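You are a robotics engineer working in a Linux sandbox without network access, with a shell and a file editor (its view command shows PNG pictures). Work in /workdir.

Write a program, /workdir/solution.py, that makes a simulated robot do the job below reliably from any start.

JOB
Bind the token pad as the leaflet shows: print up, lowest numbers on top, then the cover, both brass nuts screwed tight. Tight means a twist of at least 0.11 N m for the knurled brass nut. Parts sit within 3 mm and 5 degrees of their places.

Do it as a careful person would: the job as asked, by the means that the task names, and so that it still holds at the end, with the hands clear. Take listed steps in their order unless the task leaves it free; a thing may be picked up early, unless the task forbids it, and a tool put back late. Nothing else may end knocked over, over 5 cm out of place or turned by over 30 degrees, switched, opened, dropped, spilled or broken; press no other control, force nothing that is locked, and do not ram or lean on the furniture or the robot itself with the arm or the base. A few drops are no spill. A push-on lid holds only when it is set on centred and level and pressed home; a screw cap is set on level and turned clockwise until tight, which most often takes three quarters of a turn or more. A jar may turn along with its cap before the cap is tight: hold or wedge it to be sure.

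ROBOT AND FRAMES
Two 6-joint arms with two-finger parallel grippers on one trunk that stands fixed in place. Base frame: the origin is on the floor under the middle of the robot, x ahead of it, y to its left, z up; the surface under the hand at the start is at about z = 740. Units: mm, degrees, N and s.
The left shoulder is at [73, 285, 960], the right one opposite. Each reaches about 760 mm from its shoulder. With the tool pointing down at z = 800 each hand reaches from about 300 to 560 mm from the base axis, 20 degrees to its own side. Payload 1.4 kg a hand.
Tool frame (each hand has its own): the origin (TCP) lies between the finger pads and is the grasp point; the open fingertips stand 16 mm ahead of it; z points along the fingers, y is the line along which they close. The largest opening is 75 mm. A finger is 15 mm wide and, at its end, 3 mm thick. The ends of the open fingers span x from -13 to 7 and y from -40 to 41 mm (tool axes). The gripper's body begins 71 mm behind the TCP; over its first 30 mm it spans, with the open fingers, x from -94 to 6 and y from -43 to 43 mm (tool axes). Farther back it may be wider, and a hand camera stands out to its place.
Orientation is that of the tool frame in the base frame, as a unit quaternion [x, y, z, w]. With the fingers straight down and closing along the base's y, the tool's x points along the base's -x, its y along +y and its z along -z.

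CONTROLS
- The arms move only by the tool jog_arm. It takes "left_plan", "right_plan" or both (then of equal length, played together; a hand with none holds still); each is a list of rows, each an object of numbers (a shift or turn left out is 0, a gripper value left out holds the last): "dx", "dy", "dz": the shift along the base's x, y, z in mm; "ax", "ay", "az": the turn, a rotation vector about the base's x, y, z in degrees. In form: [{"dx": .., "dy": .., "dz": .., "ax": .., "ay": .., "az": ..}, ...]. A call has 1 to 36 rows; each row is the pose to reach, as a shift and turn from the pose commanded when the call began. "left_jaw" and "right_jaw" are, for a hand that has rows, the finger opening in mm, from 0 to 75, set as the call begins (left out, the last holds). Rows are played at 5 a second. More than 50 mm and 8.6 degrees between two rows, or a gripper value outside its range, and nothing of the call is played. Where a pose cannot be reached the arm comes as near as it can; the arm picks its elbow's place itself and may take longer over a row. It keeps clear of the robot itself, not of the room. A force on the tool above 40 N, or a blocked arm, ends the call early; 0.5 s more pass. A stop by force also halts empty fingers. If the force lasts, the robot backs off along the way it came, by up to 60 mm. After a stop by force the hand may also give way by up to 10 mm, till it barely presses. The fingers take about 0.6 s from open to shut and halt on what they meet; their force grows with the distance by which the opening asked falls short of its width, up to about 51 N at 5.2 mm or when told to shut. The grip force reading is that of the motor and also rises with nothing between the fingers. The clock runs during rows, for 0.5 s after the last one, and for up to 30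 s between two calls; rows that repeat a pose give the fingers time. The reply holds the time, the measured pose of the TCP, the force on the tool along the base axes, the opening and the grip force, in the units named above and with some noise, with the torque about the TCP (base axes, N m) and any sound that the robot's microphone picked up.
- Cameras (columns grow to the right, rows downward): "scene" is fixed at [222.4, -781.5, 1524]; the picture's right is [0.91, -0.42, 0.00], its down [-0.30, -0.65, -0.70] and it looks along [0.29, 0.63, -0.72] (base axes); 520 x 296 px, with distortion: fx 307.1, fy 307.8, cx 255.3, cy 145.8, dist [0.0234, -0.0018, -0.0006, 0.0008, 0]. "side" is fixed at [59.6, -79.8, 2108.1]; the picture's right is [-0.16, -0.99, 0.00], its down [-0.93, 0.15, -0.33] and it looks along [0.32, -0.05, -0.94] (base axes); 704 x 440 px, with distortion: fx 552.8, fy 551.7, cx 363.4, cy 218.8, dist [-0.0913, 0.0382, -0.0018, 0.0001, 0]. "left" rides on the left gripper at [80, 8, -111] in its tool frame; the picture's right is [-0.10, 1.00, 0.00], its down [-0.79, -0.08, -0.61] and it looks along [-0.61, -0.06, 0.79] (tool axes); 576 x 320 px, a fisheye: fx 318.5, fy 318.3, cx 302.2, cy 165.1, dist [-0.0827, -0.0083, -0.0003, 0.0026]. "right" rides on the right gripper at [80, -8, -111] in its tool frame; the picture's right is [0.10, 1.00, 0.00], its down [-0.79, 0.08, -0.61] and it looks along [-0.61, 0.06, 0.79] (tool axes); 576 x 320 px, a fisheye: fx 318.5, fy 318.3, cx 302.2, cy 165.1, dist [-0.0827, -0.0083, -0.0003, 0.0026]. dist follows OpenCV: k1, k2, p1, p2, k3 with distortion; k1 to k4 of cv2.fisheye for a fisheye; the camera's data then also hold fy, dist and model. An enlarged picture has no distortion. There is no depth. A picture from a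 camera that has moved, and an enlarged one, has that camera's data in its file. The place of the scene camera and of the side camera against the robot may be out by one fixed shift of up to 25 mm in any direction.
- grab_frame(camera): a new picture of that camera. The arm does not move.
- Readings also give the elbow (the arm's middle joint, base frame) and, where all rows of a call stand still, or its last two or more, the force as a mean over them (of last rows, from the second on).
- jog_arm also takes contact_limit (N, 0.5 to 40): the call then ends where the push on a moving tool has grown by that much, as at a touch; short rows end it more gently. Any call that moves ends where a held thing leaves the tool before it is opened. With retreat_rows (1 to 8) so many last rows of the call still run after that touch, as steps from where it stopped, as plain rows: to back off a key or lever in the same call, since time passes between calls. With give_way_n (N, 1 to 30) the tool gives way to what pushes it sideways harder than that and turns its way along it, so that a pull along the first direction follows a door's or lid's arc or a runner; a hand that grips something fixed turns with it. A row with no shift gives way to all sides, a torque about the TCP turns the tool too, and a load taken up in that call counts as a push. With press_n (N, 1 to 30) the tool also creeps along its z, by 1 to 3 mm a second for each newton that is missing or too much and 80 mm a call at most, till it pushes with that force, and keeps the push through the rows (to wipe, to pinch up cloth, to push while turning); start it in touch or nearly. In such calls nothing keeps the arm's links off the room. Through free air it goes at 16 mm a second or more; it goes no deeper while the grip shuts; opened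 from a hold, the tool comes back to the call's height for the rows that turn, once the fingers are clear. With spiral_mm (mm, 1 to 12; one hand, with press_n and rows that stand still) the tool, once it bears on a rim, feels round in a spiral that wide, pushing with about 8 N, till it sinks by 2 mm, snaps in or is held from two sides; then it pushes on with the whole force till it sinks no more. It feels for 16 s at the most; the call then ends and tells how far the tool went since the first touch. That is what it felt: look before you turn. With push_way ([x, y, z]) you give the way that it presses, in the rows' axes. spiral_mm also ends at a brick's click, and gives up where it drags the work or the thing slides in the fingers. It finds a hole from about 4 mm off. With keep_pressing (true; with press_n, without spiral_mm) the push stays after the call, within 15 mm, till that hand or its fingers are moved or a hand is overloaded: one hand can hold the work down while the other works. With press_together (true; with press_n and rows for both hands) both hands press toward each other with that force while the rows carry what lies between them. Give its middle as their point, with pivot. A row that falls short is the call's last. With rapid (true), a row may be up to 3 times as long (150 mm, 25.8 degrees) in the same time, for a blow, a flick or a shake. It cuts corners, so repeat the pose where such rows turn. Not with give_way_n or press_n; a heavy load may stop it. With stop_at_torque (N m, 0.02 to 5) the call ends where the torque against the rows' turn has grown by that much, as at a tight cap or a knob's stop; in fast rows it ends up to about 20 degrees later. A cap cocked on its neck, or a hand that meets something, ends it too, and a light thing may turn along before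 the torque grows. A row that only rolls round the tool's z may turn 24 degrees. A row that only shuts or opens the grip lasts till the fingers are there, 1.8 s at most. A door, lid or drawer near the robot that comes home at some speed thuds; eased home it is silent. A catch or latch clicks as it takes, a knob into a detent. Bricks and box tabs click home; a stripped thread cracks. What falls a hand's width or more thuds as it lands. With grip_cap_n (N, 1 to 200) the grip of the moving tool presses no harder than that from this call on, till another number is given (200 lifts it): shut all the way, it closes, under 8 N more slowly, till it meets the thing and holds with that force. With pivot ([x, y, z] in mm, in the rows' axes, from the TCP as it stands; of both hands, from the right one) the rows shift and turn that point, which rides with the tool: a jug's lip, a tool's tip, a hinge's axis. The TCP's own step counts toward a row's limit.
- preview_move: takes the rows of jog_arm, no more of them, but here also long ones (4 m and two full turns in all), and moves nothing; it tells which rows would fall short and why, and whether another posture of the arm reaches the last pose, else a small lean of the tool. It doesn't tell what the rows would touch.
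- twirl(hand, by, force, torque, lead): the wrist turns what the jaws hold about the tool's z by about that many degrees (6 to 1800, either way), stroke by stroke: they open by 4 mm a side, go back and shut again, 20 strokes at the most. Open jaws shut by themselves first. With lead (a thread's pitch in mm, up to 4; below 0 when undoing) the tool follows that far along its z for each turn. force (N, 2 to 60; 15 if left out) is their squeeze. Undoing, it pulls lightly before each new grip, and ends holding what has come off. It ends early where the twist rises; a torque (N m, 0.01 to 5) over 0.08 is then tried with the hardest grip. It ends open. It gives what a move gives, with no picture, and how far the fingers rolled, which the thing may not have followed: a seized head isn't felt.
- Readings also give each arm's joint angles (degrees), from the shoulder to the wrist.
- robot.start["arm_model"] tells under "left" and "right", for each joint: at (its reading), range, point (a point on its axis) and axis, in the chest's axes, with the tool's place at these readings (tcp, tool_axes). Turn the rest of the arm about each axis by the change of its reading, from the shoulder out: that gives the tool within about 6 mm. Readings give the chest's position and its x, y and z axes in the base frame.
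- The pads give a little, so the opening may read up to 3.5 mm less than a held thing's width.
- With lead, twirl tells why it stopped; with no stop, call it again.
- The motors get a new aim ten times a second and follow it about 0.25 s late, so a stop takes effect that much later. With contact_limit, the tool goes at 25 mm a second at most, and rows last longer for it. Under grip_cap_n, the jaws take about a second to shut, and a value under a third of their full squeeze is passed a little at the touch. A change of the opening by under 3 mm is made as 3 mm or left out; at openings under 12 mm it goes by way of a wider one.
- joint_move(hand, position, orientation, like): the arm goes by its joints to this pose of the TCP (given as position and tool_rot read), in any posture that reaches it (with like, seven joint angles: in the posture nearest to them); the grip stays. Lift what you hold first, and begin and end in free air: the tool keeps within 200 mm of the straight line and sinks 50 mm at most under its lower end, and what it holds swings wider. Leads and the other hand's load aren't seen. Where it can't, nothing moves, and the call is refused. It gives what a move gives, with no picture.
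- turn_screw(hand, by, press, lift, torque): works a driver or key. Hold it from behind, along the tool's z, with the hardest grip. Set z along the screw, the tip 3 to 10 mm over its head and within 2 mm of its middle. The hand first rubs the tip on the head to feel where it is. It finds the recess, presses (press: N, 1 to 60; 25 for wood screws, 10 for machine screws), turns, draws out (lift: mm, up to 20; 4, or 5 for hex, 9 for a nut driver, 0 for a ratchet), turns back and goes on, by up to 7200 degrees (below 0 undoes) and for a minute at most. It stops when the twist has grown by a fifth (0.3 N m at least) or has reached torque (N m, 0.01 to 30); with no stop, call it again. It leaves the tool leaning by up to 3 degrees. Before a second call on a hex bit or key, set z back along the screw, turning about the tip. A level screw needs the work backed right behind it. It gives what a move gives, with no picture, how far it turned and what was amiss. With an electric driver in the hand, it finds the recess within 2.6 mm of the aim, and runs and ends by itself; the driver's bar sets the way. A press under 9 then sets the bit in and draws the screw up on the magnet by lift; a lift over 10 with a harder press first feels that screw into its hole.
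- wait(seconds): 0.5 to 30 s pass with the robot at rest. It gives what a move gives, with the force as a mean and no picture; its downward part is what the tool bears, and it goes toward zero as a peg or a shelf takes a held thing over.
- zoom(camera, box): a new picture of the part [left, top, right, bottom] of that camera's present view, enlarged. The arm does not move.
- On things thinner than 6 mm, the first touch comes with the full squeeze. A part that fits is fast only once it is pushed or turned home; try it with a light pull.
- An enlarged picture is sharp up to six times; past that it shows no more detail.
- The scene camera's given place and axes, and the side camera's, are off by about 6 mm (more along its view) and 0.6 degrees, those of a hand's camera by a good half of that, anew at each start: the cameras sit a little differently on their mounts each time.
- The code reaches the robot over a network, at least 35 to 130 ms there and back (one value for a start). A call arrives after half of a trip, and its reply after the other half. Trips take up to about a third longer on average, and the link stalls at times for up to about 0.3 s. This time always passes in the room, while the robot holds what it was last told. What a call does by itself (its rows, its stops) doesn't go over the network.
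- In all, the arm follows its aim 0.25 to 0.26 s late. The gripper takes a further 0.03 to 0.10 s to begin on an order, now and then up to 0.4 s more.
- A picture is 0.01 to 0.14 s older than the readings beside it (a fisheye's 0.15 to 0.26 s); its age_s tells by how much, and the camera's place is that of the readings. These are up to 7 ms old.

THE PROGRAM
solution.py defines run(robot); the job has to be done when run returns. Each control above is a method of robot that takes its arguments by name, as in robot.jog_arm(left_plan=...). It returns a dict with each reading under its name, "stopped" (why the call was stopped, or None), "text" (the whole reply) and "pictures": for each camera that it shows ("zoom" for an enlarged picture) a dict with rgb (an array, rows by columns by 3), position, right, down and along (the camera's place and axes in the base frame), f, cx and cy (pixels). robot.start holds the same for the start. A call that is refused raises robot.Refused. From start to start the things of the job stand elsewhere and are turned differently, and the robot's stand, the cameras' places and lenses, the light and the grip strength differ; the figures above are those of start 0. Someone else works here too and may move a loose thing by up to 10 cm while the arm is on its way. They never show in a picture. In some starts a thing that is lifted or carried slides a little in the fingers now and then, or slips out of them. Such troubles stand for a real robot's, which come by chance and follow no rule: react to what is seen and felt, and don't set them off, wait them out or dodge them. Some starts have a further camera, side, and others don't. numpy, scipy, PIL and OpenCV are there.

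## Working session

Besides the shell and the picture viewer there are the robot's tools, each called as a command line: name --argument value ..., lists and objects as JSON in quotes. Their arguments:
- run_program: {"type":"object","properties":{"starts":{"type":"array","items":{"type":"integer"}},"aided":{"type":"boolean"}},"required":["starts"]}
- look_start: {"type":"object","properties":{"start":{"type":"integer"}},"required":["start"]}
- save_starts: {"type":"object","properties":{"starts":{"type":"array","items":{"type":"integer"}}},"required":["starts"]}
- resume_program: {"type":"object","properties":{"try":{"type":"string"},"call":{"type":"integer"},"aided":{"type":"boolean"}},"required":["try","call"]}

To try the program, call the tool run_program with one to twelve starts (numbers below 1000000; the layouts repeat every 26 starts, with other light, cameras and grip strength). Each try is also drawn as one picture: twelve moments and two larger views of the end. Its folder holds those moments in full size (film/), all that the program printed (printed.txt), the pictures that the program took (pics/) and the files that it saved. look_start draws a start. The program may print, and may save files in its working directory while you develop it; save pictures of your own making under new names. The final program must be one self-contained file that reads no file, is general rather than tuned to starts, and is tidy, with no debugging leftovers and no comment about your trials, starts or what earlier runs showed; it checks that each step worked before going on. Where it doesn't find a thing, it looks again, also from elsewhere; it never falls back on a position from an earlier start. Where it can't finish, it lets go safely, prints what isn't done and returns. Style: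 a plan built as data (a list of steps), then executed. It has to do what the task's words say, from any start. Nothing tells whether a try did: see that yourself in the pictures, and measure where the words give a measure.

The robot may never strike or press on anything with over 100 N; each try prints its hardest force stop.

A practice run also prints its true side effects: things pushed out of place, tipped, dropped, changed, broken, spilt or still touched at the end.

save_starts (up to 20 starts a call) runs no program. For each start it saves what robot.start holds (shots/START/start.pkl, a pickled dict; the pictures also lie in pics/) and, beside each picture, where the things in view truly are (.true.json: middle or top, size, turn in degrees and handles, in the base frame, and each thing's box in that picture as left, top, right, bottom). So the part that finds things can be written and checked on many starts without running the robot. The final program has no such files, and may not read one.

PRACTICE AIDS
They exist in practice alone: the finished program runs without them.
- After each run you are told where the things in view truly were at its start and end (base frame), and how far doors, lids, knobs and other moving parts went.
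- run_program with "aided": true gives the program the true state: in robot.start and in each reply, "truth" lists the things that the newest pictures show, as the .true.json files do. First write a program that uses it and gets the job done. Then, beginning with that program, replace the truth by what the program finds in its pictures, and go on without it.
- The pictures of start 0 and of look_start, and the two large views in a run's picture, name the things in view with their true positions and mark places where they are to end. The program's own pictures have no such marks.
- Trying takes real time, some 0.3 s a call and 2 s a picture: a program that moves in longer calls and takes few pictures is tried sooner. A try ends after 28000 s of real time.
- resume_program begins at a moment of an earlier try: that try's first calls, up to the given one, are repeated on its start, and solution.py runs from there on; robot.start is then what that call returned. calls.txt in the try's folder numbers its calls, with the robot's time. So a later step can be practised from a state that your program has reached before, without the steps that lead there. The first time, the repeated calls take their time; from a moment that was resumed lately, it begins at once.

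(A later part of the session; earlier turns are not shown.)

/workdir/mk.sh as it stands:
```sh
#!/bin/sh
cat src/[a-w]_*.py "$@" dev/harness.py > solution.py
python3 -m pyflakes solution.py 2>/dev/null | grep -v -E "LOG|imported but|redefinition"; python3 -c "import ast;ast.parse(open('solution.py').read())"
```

```bash
cd /workdir && ./mk.sh && wc -l src/*.py solution.py && cat src/i_nuts.py src/j_main.py
```

```text
   166 src/a_geom.py
    44 src/b_cam.py
   378 src/c_vision.py
   345 src/d_robot.py
   173 src/e_bench.py
   110 src/f_plan.py
   184 src/g_work.py
   123 src/h_stack.py
   192 src/i_nuts.py
    44 src/j_main.py
  1829 solution.py
  3588 total


# ------------------------------------------------------------------- nuts

THREAD_START = TABLE + POST_TOP - 2.2 + NUT_HEIGHT
PITCH = 1.0
STROKE = 180.0
HOLD_DOWN = 26.0        # the press that keeps the pad from turning along with a tight nut
FLEX = 0.14             # how much lower the tool reads for each newton of that press


def rolled(frame, centre, degrees):
    """The pose, turned clockwise about the upright through that point."""
    return pose(centre, turn(UP, -degrees)) @ pose(-centre) @ frame


def roll_range(arm, centre):
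    """The headings between which the hand can turn clockwise about a nut there."""
    ends = []
    for way in (1, -1):
        yaws = arm.azimuth(centre) + way * np.arange(0, 112, 4)
        tools = np.array([[pointing(centre + rise * UP, yaw) for yaw in yaws] for rise in (4, 24)])
        ends.append(yaws[max(np.cumprod(arm.margin(tools).min(0) > 4).sum() - 1, 0)])
    return ends


def hand_heading(arm, centre):
    middle = arm.azimuth(centre)
    return middle + wrap(yaw_of(arm.tool()) + 180 - middle)


def nut_top(bench, post):
    """The height of a nut's top, by the turns that it has made."""
    return max(THREAD_START - PITCH * bench.turns[post], bench.pad(NUT_HEIGHT)[2, 3])


def nuts_on_posts(bench):
    """Looks the pad over; gives the tops of the nuts on its posts, by post, and notes the loose ones."""
    cover = bench.locate("cover", bench.pad())
    arm = min(bench.arms, key=lambda arm: distance(arm.tool(), cover))
    bench.nuts, found = [nut for nut in bench.nuts if nut[2, 3] < cover[2, 3]], {}
    for guess in search_pad(arm.look(apply(cover, slab_corners(16, (0, 18)))), cover):
        nut = sight_nut(arm, guess)
        if nut is None:
            continue
        sight = nut[:3, 3] - arm.eye()
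        for post, hole in enumerate(apply(cover, HOLES)):
            top = arm.eye() + sight * ((hole - arm.eye())[:2] @ sight[:2]) / (sight[:2] @ sight[:2])
            debug('on post', post, top - hole)
            if np.linalg.norm((top - hole)[:2]) < 4 and 6 < top[2] - hole[2] < 24:
                found[post] = top
                break
        else:
            bench.note("nut", levelled(nut, bench.pad(NUT_HEIGHT)[2, 3]))
    return found


def set_nut(bench, arm, post):
    """Sets the held nut on the post's end; gives its middle. Once there it may have caught the thread,
    so the hand keeps hold of it but doesn't lift it again."""
    for _ in range(4):
        head = bench.heads()[post]
        tool = pointing(head, arm.azimuth(head) + 60)
        over = shifted(tool, head + (NUT_HEIGHT + 18) * UP - (tool @ arm.held)[:3, 3])
        bench.go(arm, vantage(arm, over, head[None]))
        if inspect(arm) is None or overhang(arm) + NUT_HEIGHT < 1.5:
            raise Trouble("the nut doesn't sit well in the fingers")
        seen = sight_head(arm, head)
        if seen is not None and np.linalg.norm(seen - head) < 8:
            break
        if bench.measure(arm, "cover", bench.pad()) is None:
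            bench.locate("cover", bench.pad())
    else:
        raise Trouble("the post can't be made out")
    for _ in range(3):
        arm.settle(shifted(tool, seen + (NUT_HEIGHT + 4) * UP - (tool @ arm.held)[:3, 3]), arm.held[None, :3, 3], 0.5)
        slid = inspect(arm)
        if slid is not None and slid < 1.2:
            break
    goal = shifted(arm.tool(), -12 * UP)
    arm.straight(goal, 1.2)
    debug('RESULT nut', seen + NUT_HEIGHT * UP - (arm.tool() @ arm.held)[:3, 3], arm.reading('wrist_force'))
    arm.pushed, bench.turns[post] = max(arm.tool()[2, 3] - goal[2, 3], 0), 0.0
    centre = np.array([*(arm.tool() @ arm.held)[:2, 3], THREAD_START])
    arm.carry(None)
    return centre


def turn_back(arm, centre):
    """Lets the nut go, lifts the fingers off it and turns back for the next stroke."""
    arm.push(0)
    now = hand_heading(arm, centre)
    span = min(STROKE, 90 * ((roll_range(arm, centre)[0] + 6 - now) // 90))
    above = pointing(centre + 24 * UP, now)
    turning = [rolled(above, centre, -angle) for angle in np.linspace(0, span, int(abs(span) / 7.7) + 2)]
    arm.play([arm.tool()] * 2 + approach(arm.tool(), above, 2) + turning + turning[-1:], 44)


def grip_nut(arm, centre):
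    """Takes the nut on a post by its upper half, from above; gives its middle."""
    nut = sight_nut(arm, pose(centre))
    if nut is None or distance(nut, pose(centre)) > 14:
        raise Trouble("the nut isn't on its post")
    middle = np.array([*nut[:2, 3], centre[2]])
    target = pointing(middle + 11.5 * UP, hand_heading(arm, centre))
    arm.reach(target, 4, 2.0)
    width = arm.jaws(0, grip_cap_n=HARD_GRIP)
    debug('regrip', middle - centre, difference(arm.tool(), target)[:3], width)
    if not -5 < width - 2 * NUT_RADIUS < 3:
        raise Trouble("the fingers have missed the nut")
    return middle


def roll(bench, arm, post, centre, degrees, **options):
    """Turns the gripped nut clockwise; gives its middle, and whether the turn was cut short."""
    tool, before = arm.tool(), hand_heading(arm, centre)
    angles = np.linspace(0, degrees, max(int(degrees / 7.7) + 2, 4))[1:]
    stopped = arm.play([rolled(tool, centre, angle) for angle in angles], **options)
    turned = before - hand_heading(arm, centre)
    bench.turns[post] += turned / 360
    drift = (arm.tool() - rolled(tool, centre, turned))[:2, 3]
    return np.array([*centre[:2] + drift, nut_top(bench, post)]), stopped


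def twist(arm, count):
    """The torque that the hand turns clockwise with, as a mean of so many readings."""
    moments = [arm.reading("moment")[2]]
    for _ in range(count - 1):
        arm.link.call("wait", seconds=0.5)
        moments.append(arm.reading("moment")[2])
    return np.mean(moments)


def tighten(bench, arm, post, centre, room, idle):
    """Turns on in small steps, holding the pad down through the nut; gives its middle and whether it is
    tight, which is when the torque exceeds that of the freely running nut by enough."""
    for _ in range(3):
        arm.push(arm.pushed + np.clip(HOLD_DOWN - arm.reading("wrist_force")[2], 0, 16))
    rising = 0
    for _ in range(int(room // 10)):
        centre = roll(bench, arm, post, centre, 10)[0]
        gap = arm.tool()[2, 3] + FLEX * arm.reading("wrist_force")[2] - 16 - bench.pad()[2, 3]
        torque = twist(arm, 1) - idle
        torque = twist(arm, 6) - idle if torque > 0.05 else torque
        debug('tighten', round(bench.turns[post], 2), 'torque', round(torque, 3), 'gap', round(gap, 1), arm.reading('width'), arm.reading('wrist_force'), arm.tool()[:3, 3])
        if gap < 1.5:
            break   # fingertips that rub on the cover would falsify the torque
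        if torque > max(0.18 - 0.01 * rising, 0.13):
            return centre, True
        rising += torque > 0.08
    return centre, False


def run_down(bench, arm, post, centre):
    """Turns the gripped nut stroke by stroke till it is tight."""
    idle, free_turns = [0.08], (THREAD_START - bench.pad(NUT_HEIGHT)[2, 3]) / PITCH - 0.6
    for _ in range(24):
        last = max(roll_range(arm, centre)[1], arm.azimuth(centre) - STROKE / 2 - 6)
        span = min(hand_heading(arm, centre) - last, 360 * (free_turns - bench.turns[post]))
        if span > 15:
            arm.push(11)
            centre, stopped = roll(bench, arm, post, centre, span, stop_at_torque=0.14)
            debug('stroke', round(span), round(bench.turns[post], 2), centre, arm.tool()[2, 3].round(1), arm.reading('width'), arm.reading('wrist_force'), arm.reading('moment'))
            idle += [] if stopped else [twist(arm, 2)]
        room = hand_heading(arm, centre) - last
        if room > 30:
            centre, tight = tighten(bench, arm, post, centre, room, np.median(idle))
            if tight:
                return
        turn_back(arm, centre)
        centre = grip_nut(arm, centre)
    raise Trouble("the nut turns and turns without getting tight")


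def screw(bench, post):
    """Screws a nut tight on that post."""
    top = nuts_on_posts(bench).get(post)
    costs = turning_costs(bench.arms, bench.heads()[[post]])
    if top is None:
        hint = min(bench.nuts, key=lambda nut: distance(nut, bench.pad()), default=None)
        goals = np.array([flat_pose(*bench.heads()[post] + NUT_HEIGHT * UP, yaw) for yaw in range(0, 360, 20)])
        arm = fetch(bench, "nut", bench.locate("nut", hint), goals, costs)
        centre = set_nut(bench, arm, post)
    else:
        arm, centre = bench.arms[costs.argmin()], np.array([*top[:2], nut_top(bench, post)])
        bench.go(arm, pointing(centre + 30 * UP, min(roll_range(arm, centre)[0], arm.azimuth(centre) + STROKE / 2)))
        centre = grip_nut(arm, centre)
    run_down(bench, arm, post, centre)
    let_go(bench)
    top = nuts_on_posts(bench).get(post)
    if top is None or top[2] > bench.slabs["cover"][2, 3] + NUT_HEIGHT + 3:
        raise Trouble("the nut isn't down on the cover")


# ---------------------------------------------------------------- the plan

def withdraw(bench):
    let_go(bench)
    for arm in bench.arms:
        bench.park(arm)


Step = collections.namedtuple("Step", "title action arguments")
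PLAN = [
    Step("find the parts", Bench.survey, ()),
    Step("lay the back board within easy reach", place_board, ()),
    *[Step(f"put the {name} wad on the posts", stack, (name,)) for name in WADS],
    Step("put the cover on", stack, ("cover",)),
    Step("screw the first nut tight", screw, (0,)),
    Step("screw the second nut tight", screw, (1,)),
    Step("take the hands away", withdraw, ()),
]


def carry_out(bench, step, tries=8):
    """Does a step; after a trouble it empties the hands and starts the step anew."""
    for number in range(tries):
        try:
            if number:
                let_go(bench)
            step.action(bench, *step.arguments)
            checkpoint(bench, step.title.split()[2] + str(PLAN.index(step)))
            return True
        except Trouble as trouble:
            print(f"Trouble: {trouble}")
    return False


def run(robot):
    bench = Bench(robot)
    for number, step in enumerate(PLAN):
        if not carry_out(bench, step):
            carry_out(bench, PLAN[-1], 2)
            print("Not done: " + "; ".join(step.title for step in PLAN[number:-1] or PLAN[-1:]))
            return
    print("Done: the pad is bound")
```

```bash
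cd /workdir && cat src/g_work.py src/h_stack.py
```

```text
# ---------------------------------------------------------- handling parts

GRIP, HARD_GRIP = 20.0, 200.0
VANTAGES = np.array(sorted(itertools.product(range(-120, 121, 10), range(-120, 121, 10), (0, 20, 40)), key=np.linalg.norm))


def height_of(name):
    return NUT_HEIGHT if name == "nut" else THICKNESS[name]


def sight_nut(arm, guess, normal=UP):
    return fit_nut(arm.look(apply(guess, nut_points(14)), at_load=True), guess, normal)


def inspect(arm):
    """Measures how the part sits in the hand; gives how far it is from where it was taken to sit."""
    before = arm.held
    guess = arm.tool() @ before
    if arm.part == "nut":
        frame = sight_nut(arm, guess, unit(np.cross(UP, arm.tool()[:3, 1])))
    else:
        view = arm.look(apply(guess, slab_corners(12)), at_load=True)
        fit = fit_slab(view, arm.part, arm.tool() @ before, (30, 30, 20, 12, 12, 20), 48)
        fit = fit_slab(view, arm.part, fit.frame, (10, 10, 10, 5, 5, 5), 8)
        debug_fit(arm, view, arm.part, fit)
        frame = fit.frame if fit.good else None
    if frame is None:
        return None
    arm.carry(arm.part, inverse(arm.tool()) @ frame)
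    debug('inhand', difference(inverse(before) @ arm.held, np.eye(4)))
    return np.linalg.norm(arm.load - apply(before, body_of(arm.part)), axis=1).max()


def take(bench, name, frame, move):
    """Picks the part up, if it still lies where the move expects it."""
    arm, planned = move.arm, frame
    bench.go(arm, arm.raised(frame @ move.grip))
    for gap in (18, 0):
        frame = bench.measure(arm, name, frame)
        if frame is None or distance(frame, planned) > 14 or abs(wrap(yaw_of(frame) - yaw_of(planned))) > 7:
            raise Trouble(f"the {name} isn't where it was")
        if gap:
            arm.straight(frame @ pose(gap * UP) @ move.grip)
    target = frame @ move.grip
    miss = difference(arm.tool(), frame @ pose(18 * UP) @ move.grip)
    if np.linalg.norm(miss[:2]) > (1.2 if name == "nut" else 2.0) or np.linalg.norm(miss[3:]) > 1.2:
        arm.settle(frame @ pose(12 * UP) @ move.grip, [[0, 0, 16]], 1.0 if name == "nut" else 1.6)
    arm.straight(target, 4)
    debug('at grasp', difference(arm.tool(), target), arm.reading('wrist_force'))
    for _ in range(3):
        if arm.tool()[2, 3] > target[2, 3] + 1.5:
            arm.straight(shifted(arm.tool(), -2.2 * UP))
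    if arm.tool()[2, 3] > target[2, 3] + 3:
        raise Trouble(f"the fingers don't get down beside the {name}")
    arm.jaws(0, grip_cap_n=HARD_GRIP if name == "nut" else GRIP)
    debug('shut', difference(arm.tool(), target), arm.reading('width'), arm.reading('grip_force'))
    if name == "nut":
        seen = sight_nut(arm, frame)
        held = inverse(arm.tool()) @ (frame if seen is None else seen)
    else:
        held = inverse(arm.tool()) @ frame @ pose(rot=turn(UP, wrap(2 * yaw_of(move.grip)) / 2 * 0.7))
    arm.carry(name, held)
    bench.forget(name, frame)
    arm.straight(shifted(arm.tool(), 20 * UP), 5)
    arm.rise()
    inspect(arm)


def overhang(arm):
    """How far the fingertips reach below the held part."""
    tips = apply(inverse(arm.held), [(x, y, 16) for x in (-8, 7) for y in (-1, 1)])
    return -tips[:, 2].min() - height_of(arm.part)


def set_down(bench, arm, end):
    """Lowers the part to that frame and lets it go; gives the frame at which it is then found."""
    name = arm.part
    target = shifted(end @ inverse(arm.held), max(overhang(arm), 0) * UP)
    if arm.tool()[2, 3] > target[2, 3] + 50:
        arm.straight(shifted(target, 14 * UP), 10)
    if arm.tool()[2, 3] > target[2, 3] + 1:
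        arm.straight(target, 3)
    debug('lowered', difference(arm.tool(), target), arm.reading('wrist_force'))
    sink(arm, arm.tool()[2, 3] - target[2, 3] + 0.5, 3)
    arm.carry(None)
    arm.jaws(OPEN)
    arm.straight(shifted(arm.tool(), 20 * UP), 7)
    arm.rise()
    bench.note(name, end)
    frame = bench.measure(arm, name, end)
    return bench.locate(name, end) if frame is None else frame


def lay_down(bench, arm, end):
    """Carries the part to a spot on the table and sets it down."""
    bench.go(arm, arm.raised(end @ inverse(arm.held)))
    inspect(arm)
    return set_down(bench, arm, end)


def fetch(bench, name, frame, goals, goal_costs):
    """Gets the part into a hand that can take it to one of the goals; gives that arm."""
    for _ in range(4):
        move, last = next_move(bench, name, frame, goals, goal_costs)
        if move is None:
            raise Trouble(f"no hand can take the {name} where it lies")
        take(bench, name, frame, move)
        if last:
            return move.arm
        frame = lay_down(bench, move.arm, move.end)
    raise Trouble(f"the {name} doesn't come to lie handily")


def vantage(arm, tool, heads):
    """The pose nearest to that one from which the camera sees these post heads past the load."""
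    tools = shifted(np.tile(tool, (len(VANTAGES), 1, 1)), VANTAGES)
    local = (heads - tools[:, None, :3, 3]) @ tool[:3, :3]
    eye = arm.lens.pose[:3, 3]
    sights = eye + np.linspace(0.2, 1, 40)[:, None, None, None] * (local - eye)
    free = outside([*gripper_hulls(float(arm.reading("width"))), arm.load], sights).min((0, 2)) > 7
    shown = arm.lens.shows(arm.lens.project(local), 12).all(1)
    fine = np.flatnonzero(free & shown & (arm.margin(tools) > 5))
    if not len(fine):
        raise Trouble("the posts can't be seen past the hand")
    return tools[fine[0]]


def sight_head(arm, head):
    view = arm.look(apply(pose(head), revolved([(13, -6), (13, 10)])))
    frame = fit_round(view, pose(head), POST_PROFILE, (10, 10, 0.01, 0.01, 0.01, 0.01), shafted=True)
    return None if frame is None else frame[:3, 3]


def sight_posts(arm, heads):
    """A level frame midway between the posts' heads, set like the pad's; None if they aren't about there."""
    seen = [sight_head(arm, head) for head in heads]
    if any(point is None for point in seen):
        return None
    eye, span = arm.eye(), seen[1] - seen[0]
    middle = eye + (np.mean(seen, 0) - eye) * np.linalg.norm(HOLES[1] - HOLES[0]) / np.linalg.norm(span)
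    debug('posts', np.linalg.norm(span), middle - heads.mean(0))
    if abs(middle[2] - heads[0, 2]) > 3.5:
        return None
    return flat_pose(*middle, np.degrees(np.arctan2(span[1], span[0]))) @ pose(-HOLES.mean(0))


def sink(arm, depth, slack):
    """Goes straight down by that much, unless the hand falls behind by more than the slack."""
    goal, behind = arm.tool()[2, 3] - depth, 0.0
    while arm.tool()[2, 3] > goal + 0.7 and behind < slack:
        before = arm.tool()
        step = np.clip(before[2, 3] - goal, 2.5, 6)
        arm.straight(shifted(before, -step * UP), 1.3)
        gained = before[2, 3] - arm.tool()[2, 3]
        behind += max(step - gained, -1)
        debug('sink', round(step, 1), difference(arm.tool(), before)[:3], arm.reading('wrist_force'))
        if gained < step / 2 and arm.reading("wrist_force")[2] > 4.5:
            break


def let_go(bench):
    """Empties both hands, laying down what they still hold, and lifts them clear."""
    for arm in bench.arms:
        name = arm.part
        if name:
            frame = levelled(arm.tool() @ arm.held, TABLE + height_of(name))
            if arm.has_hold():
                arm.rise()
                spots, costs = free_spots(bench, name, frame)
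                costs = costs + efforts([arm], spots, inverse(arm.held)[None]).ravel() + 0.1 * distance(spots, frame)
                obstacles = bench.obstacles(name, frame)
                for spot in spots[np.argsort(costs)[:200]]:
                    if clearance(spot @ inverse(arm.held), obstacles) > 5:
                        lay_down(bench, arm, spot)
                        break
            else:
                bench.note(name, frame)
        arm.carry(None)
        arm.push(0)
        if arm.reading("width") < OPEN - 4:
            arm.jaws(OPEN)
        arm.rise()


# ------------------------------------------------------ building the stack

def place_board(bench):
    """Leaves the back board where it lies, unless the hands would work there at the limit of their reach."""
    for _ in range(3):
        frame = bench.locate("board", bench.slabs.get("board"))
        cost = site_costs(bench, frame[None])[0]
        debug('site', cost)
        if cost < 30:
            return
        spots, costs = free_spots(bench, "board", frame)
        costs += 3 * site_costs(bench, spots) + 0.1 * distance(spots, frame)
        move = best_move(bench, "board", frame, spots, costs, False)
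        if move is None or site_costs(bench, move.end[None])[0] > cost - 15:
            break
        take(bench, "board", frame, move)
        lay_down(bench, move.arm, move.end)
    if not np.isfinite(site_costs(bench, bench.pad()[None])[0]):
        raise Trouble("the back board lies out of the hands' reach")


def aim_at_posts(bench, arm):
    """Looks past the held slab for the posts; gives the frame between their heads."""
    top = bench.stack[-1]
    for _ in range(4):
        over = levelled(bench.pad(), TABLE + POST_TOP + THICKNESS[arm.part] + 18)
        bench.go(arm, vantage(arm, over @ inverse(arm.held), bench.heads()))
        if inspect(arm) is None:
            raise Trouble(f"the {arm.part} can't be made out in the hand")
        posts = sight_posts(arm, bench.heads())
        if posts is not None:
            bench.slabs[top] = levelled(posts, bench.level(top))
            return posts
        if bench.measure(arm, top, bench.pad()) is None:
            bench.locate(top, bench.pad())
    raise Trouble("the posts can't be made out")


def descent(name, way):
    """The frames that a slab goes through against that of the posts' heads, and how deep its holes must get.
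    A hole's lower edge catches where a post's thread ends, if it rubs there. So a wad leans, and pushes
    the posts along the way it leans: then they only touch the holes' upper edges."""
    def at(depth, leaning, pushed):
        middle = HOLES.mean(0)
        place = pose(middle + [2.5 * way * pushed, -2.5 * pushed, -depth], from_rotvec([5 * leaning, 3 * way * leaning, 0]))
        return place @ pose(THICKNESS[name] * UP - middle)

    if name == "cover":
        return [at(depth, 0, 0) for depth in (*np.arange(-4.5, 6), 6, 6)], 3.0
    frames = [at(depth, 1, np.clip((depth - 4) / 8, 0, 1)) for depth in range(-7, 14)]
    return frames + [at(14, 0.6, 1), at(15, 0.3, 1), at(16, 0, 1), at(16, 0, 1)], 11.0


def thread(bench, arm):
    """Brings the held slab's holes over the posts and down on them."""
    name = arm.part
    for number in range(4):
        posts = aim_at_posts(bench, arm)
        frames, needed = descent(name, (-1) ** (number + len(bench.stack)))
        for _ in range(3):
            if overhang(arm) + THICKNESS[name] < min(2.5, THICKNESS[name] / 3):
                raise Trouble(f"the {name} has slid to the fingers' ends")
            arm.settle(posts @ frames[0] @ inverse(arm.held), apply(arm.held, HOLES), 0.5)
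            slid = inspect(arm)
            if slid is not None and slid < 1.2:
                break
        arm.play([posts @ frame @ inverse(arm.held) for frame in frames[1:]])
        seen = inspect(arm) is not None
        depths = posts[2, 3] - apply(arm.tool() @ arm.held, HOLES - THICKNESS[name] * UP)[:, 2]
        debug('RESULT', name, 'PASS' if depths.min() > needed else 'FAIL', depths, arm.reading('wrist_force'))
        if seen and depths.min() > min(needed, posts[2, 3] - bench.pad()[2, 3] - overhang(arm) - 2):
            return
        arm.straight(shifted(arm.tool(), 25 * UP), 3)
    raise Trouble(f"the {name} doesn't go onto the posts")


def is_seated(bench, name, frame):
    gaps = apply(frame, HOLES)[:, 2] - bench.pad(THICKNESS[name])[2, 3]
    debug('seat', name, gaps, tilt_of(frame), bench.on_posts(frame))
    return bench.on_posts(frame) and gaps.max() < 2.2 and tilt_of(frame) < 1.6


def rub_down(bench, name, frame):
    """Rubs a slab that hangs on the posts to and fro with the fingertips, so that it drops; gives its frame."""
    spot, heads = apply(frame, (0, 9, 0)), bench.heads()
    tools = np.array([pointing(spot + 16 * UP, yaw_of(frame) + yaw) for yaw in range(0, 360, 30)])
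    tools = tools[[outside(gripper_hulls(0), apply(inverse(tool), heads)).min() > 4 for tool in tools]]
    costs = efforts(bench.arms, tools, np.eye(4)[None], 40)[..., 0]
    if not np.isfinite(costs).any():
        return frame
    hand, way = np.unravel_index(costs.argmin(), costs.shape)
    arm, across = bench.arms[hand], levelled(frame, 0)[:3, 1]
    bench.go(arm, arm.raised(tools[way]))
    arm.jaws(0, grip_cap_n=GRIP)
    arm.straight(shifted(tools[way], 6 * UP), 5)
    arm.straight(shifted(tools[way], -6 * UP), 2)
    arm.play([shifted(arm.tool(), 17 * np.sin(angle) * across) for angle in np.radians(np.arange(20, 721, 20))])
    arm.straight(shifted(arm.tool(), 25 * UP), 6)
    let_go(bench)
    return bench.locate(name, frame)


def rubbed_flat(bench, name, frame):
    for _ in range(2):
        if bench.on_posts(frame) and not is_seated(bench, name, frame):
            frame = rub_down(bench, name, frame)
    return frame


def stack(bench, name):
    """Puts a slab over the posts, flat on what is there already."""
    frame = rubbed_flat(bench, name, bench.locate(name, bench.slabs.get(name)))
    if not is_seated(bench, name, frame):
        arm = fetch(bench, name, frame, bench.pad(THICKNESS[name])[None], np.zeros(1))
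        thread(bench, arm)
        seat = levelled(arm.tool() @ arm.held, bench.pad(THICKNESS[name])[2, 3])
        bench.slabs[bench.stack[-1]] = shifted(seat, -THICKNESS[name] * UP)
        if not is_seated(bench, name, rubbed_flat(bench, name, set_down(bench, arm, seat))):
            raise Trouble(f"the {name} doesn't lie flat on the pad")
    del bench.slabs[bench.stack[-1]]
    bench.stack.append(name)
```

run_program --starts '[0,2,5,8,11,13]'

```text
start 0: the program ran to its end; ended at 2559 s after 1567 calls; force stops 0; side effects: none; picture: runs/038_start0/film.png
truly, at the start (base frame, mm): back board middle [492.0, -178.0, 767.0], turned -77.0 degrees; blue token wad middle [608.0, 23.0, 745.0], turned -124.0 degrees; green token wad middle [321.0, -291.0, 745.0], turned 174.0 degrees; yellow token wad middle [329.0, -61.0, 745.0], turned 60.0 degrees; pink token wad middle [480.0, -463.0, 745.0], turned -11.0 degrees; red pad cover middle [601.0, -179.0, 755.0], turned -84.0 degrees; knurled brass nut middle [648.0, 178.0, 745.0], turned -53.0 degrees; knurled brass nut middle [663.0, -483.0, 745.0], turned 33.0 degrees; cover rest middle [601.0, -179.0, 747.0], turned -84.0 degrees
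truly, at the end (base frame, mm): back board middle [534.0, -228.0, 767.0], turned 56.0 degrees; blue token wad middle [534.0, -229.0, 749.0], turned 56.0 degrees; green token wad middle [534.0, -229.0, 759.0], turned 57.0 degrees; yellow token wad middle [534.0, -229.0, 769.0], turned 57.0 degrees; pink token wad middle [534.0, -229.0, 779.0], turned 57.0 degrees; red pad cover middle [535.0, -228.0, 785.0], turned 57.0 degrees; knurled brass nut middle [273.0, -28.0, 745.0], turned -5.0 degrees; knurled brass nut middle [491.0, -262.0, 792.0], turned -71.0 degrees; cover rest middle [619.0, -180.0, 747.0], turned -91.0 degrees
Trouble: the board slipped from the right hand
Trouble: the blue slipped from the right hand
Trouble: the blue slipped from the right hand
Trouble: the nut doesn't come to lie handily
Trouble: the nut doesn't come to lie handily
Trouble: the nut doesn't come to lie handily
Trouble: the nut isn't where it was
Trouble: the nut doesn't come to lie handily
Trouble: the nut doesn't come to lie handily
Trouble: the nut doesn't come to lie handily
Trouble: the nut doesn't come to lie handily
Not done: screw the second nut tight
real 2264 calls 1567

start 2: the program ran to its end; ended at 1464 s after 835 calls; force stops 0; side effects: none; picture: runs/038_start2/film.png
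truly, at the start (base frame, mm): back board middle [316.0, -337.0, 767.0], turned 105.0 degrees; blue token wad middle [452.0, -141.0, 745.0], turned 34.0 degrees; green token wad middle [487.0, -300.0, 745.0], turned -138.0 degrees; yellow token wad middle [472.0, 51.0, 745.0], turned -65.0 degrees; pink token wad middle [638.0, -368.0, 745.0], turned -108.0 degrees; red pad cover middle [628.0, -160.0, 755.0], turned -111.0 degrees; knurled brass nut middle [564.0, 122.0, 745.0], turned -25.0 degrees; knurled brass nut middle [567.0, -490.0, 745.0], turned 15.0 degrees
truly, at the end (base frame, mm): back board middle [358.0, -317.0, 767.0], turned -127.0 degrees; blue token wad middle [358.0, -317.0, 749.0], turned -127.0 degrees; green token wad middle [358.0, -317.0, 759.0], turned -127.0 degrees; yellow token wad middle [358.0, -317.0, 769.0], turned -127.0 degrees; pink token wad middle [358.0, -317.0, 779.0], turned -127.0 degrees; red pad cover middle [358.0, -317.0, 785.0], turned -127.0 degrees; knurled brass nut middle [340.0, -369.0, 792.0], turned 42.0 degrees; knurled brass nut middle [402.0, -286.0, 792.0], turned -25.0 degrees; cover rest middle [628.0, -160.0, 747.0], turned -111.0 degrees
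Done: the pad is bound
real 1587 calls 835

start 5: the program ran to its end; ended at 1446 s after 853 calls; force stops 0; side effects: none; picture: runs/038_start5/film.png
truly, at the start (base frame, mm): back board middle [401.0, -98.0, 767.0], turned 176.0 degrees; blue token wad middle [661.0, 211.0, 745.0], turned -8.0 degrees; green token wad middle [552.0, -244.0, 745.0], turned -176.0 degrees; yellow token wad middle [383.0, 189.0, 745.0], turned 125.0 degrees; pink token wad middle [506.0, -500.0, 745.0], turned 9.0 degrees; red pad cover middle [573.0, 6.0, 755.0], turned -59.0 degrees; knurled brass nut middle [675.0, 294.0, 745.0], turned -161.0 degrees; knurled brass nut middle [520.0, -178.0, 745.0], turned -29.0 degrees; cover rest middle [573.0, 6.0, 747.0], turned -59.0 degrees
truly, at the end (base frame, mm): back board middle [422.0, -98.0, 767.0], turned 155.0 degrees; blue token wad middle [422.0, -98.0, 749.0], turned 155.0 degrees; green token wad middle [422.0, -98.0, 759.0], turned 154.0 degrees; yellow token wad middle [422.0, -98.0, 769.0], turned 154.0 degrees; pink token wad middle [422.0, -98.0, 779.0], turned 155.0 degrees; red pad cover middle [422.0, -98.0, 785.0], turned 155.0 degrees; knurled brass nut middle [368.0, -91.0, 792.0], turned 33.0 degrees; knurled brass nut middle [462.0, -135.0, 792.0], turned -75.0 degrees
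Done: the pad is bound
real 1561 calls 853

start 8: the program ran to its end; ended at 1368 s after 803 calls; force stops 0; side effects: none; picture: runs/038_start8/film.png
truly, at the start (base frame, mm): back board middle [374.0, -71.0, 767.0], turned -126.0 degrees; blue token wad middle [528.0, 329.0, 745.0], turned 178.0 degrees; green token wad middle [395.0, -280.0, 745.0], turned 41.0 degrees; yellow token wad middle [345.0, 124.0, 745.0], turned -80.0 degrees; pink token wad middle [636.0, -545.0, 745.0], turned 127.0 degrees; red pad cover middle [520.0, -50.0, 755.0], turned -106.0 degrees; knurled brass nut middle [560.0, 108.0, 745.0], turned 23.0 degrees; knurled brass nut middle [502.0, -366.0, 745.0], turned -48.0 degrees; cover rest middle [520.0, -50.0, 747.0], turned -106.0 degrees
truly, at the end (base frame, mm): back board middle [377.0, -50.0, 767.0], turned -145.0 degrees; blue token wad middle [376.0, -50.0, 749.0], turned -145.0 degrees; green token wad middle [376.0, -50.0, 759.0], turned -145.0 degrees; yellow token wad middle [376.0, -50.0, 769.0], turned -145.0 degrees; pink token wad middle [376.0, -50.0, 779.0], turned -145.0 degrees; red pad cover middle [376.0, -50.0, 785.0], turned -145.0 degrees; knurled brass nut middle [429.0, -34.0, 792.0], turned 174.0 degrees; knurled brass nut middle [344.0, -94.0, 792.0], turned -56.0 degrees
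Done: the pad is bound
real 1576 calls 803

start 11: the program ran to its end; ended at 1700 s after 939 calls; force stops 0; side effects: none; picture: runs/038_start11/film.png
truly, at the start (base frame, mm): back board middle [426.0, -150.0, 767.0], turned -3.0 degrees; blue token wad middle [647.0, 250.0, 745.0], turned -86.0 degrees; green token wad middle [433.0, -289.0, 745.0], turned -25.0 degrees; yellow token wad middle [436.0, 142.0, 745.0], turned -37.0 degrees; pink token wad middle [449.0, -25.0, 745.0], turned 100.0 degrees; red pad cover middle [642.0, 16.0, 755.0], turned -124.0 degrees; knurled brass nut middle [502.0, 298.0, 745.0], turned 61.0 degrees; knurled brass nut middle [637.0, -139.0, 745.0], turned 114.0 degrees; cover rest middle [642.0, 16.0, 747.0], turned -124.0 degrees
truly, at the end (base frame, mm): back board middle [438.0, -163.0, 767.0], turned -31.0 degrees; blue token wad middle [438.0, -164.0, 749.0], turned -31.0 degrees; green token wad middle [438.0, -164.0, 759.0], turned -31.0 degrees; yellow token wad middle [438.0, -163.0, 769.0], turned -31.0 degrees; pink token wad middle [438.0, -163.0, 779.0], turned -31.0 degrees; red pad cover middle [438.0, -163.0, 785.0], turned -31.0 degrees; knurled brass nut middle [491.0, -175.0, 792.0], turned 164.0 degrees; knurled brass nut middle [402.0, -122.0, 792.0], turned -70.0 degrees
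Trouble: the yellow slipped from the right hand
Trouble: the nut isn't where it was
Done: the pad is bound
real 1853 calls 939

start 13: the program ran to its end; ended at 1609 s after 910 calls; force stops 0; side effects: none; picture: runs/038_start13/film.png
truly, at the start (base frame, mm): back board middle [472.0, -68.0, 767.0], turned 180.0 degrees; blue token wad middle [498.0, 115.0, 745.0], turned 0.0 degrees; green token wad middle [334.0, -229.0, 745.0], turned -180.0 degrees; yellow token wad middle [322.0, 166.0, 745.0], turned 9.0 degrees; pink token wad middle [663.0, -285.0, 745.0], turned 140.0 degrees; red pad cover middle [614.0, -112.0, 755.0], turned -97.0 degrees; knurled brass nut middle [499.0, 210.0, 745.0], turned -6.0 degrees; knurled brass nut middle [441.0, -155.0, 745.0], turned 78.0 degrees
truly, at the end (base frame, mm): back board middle [409.0, -16.0, 767.0], turned 87.0 degrees; blue token wad middle [409.0, -16.0, 749.0], turned 87.0 degrees; green token wad middle [409.0, -16.0, 759.0], turned 87.0 degrees; yellow token wad middle [409.0, -16.0, 769.0], turned 87.0 degrees; pink token wad middle [409.0, -16.0, 779.0], turned 87.0 degrees; red pad cover middle [409.0, -16.0, 785.0], turned 87.0 degrees; knurled brass nut middle [395.0, 37.0, 792.0], turned -37.0 degrees; knurled brass nut middle [389.0, -67.0, 792.0], turned 141.0 degrees
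Trouble: the blue slipped from the left hand
Trouble: the pink slipped from the right hand
Trouble: the cover doesn't lie flat on the pad
Done: the pad is bound
real 1733 calls 910
```

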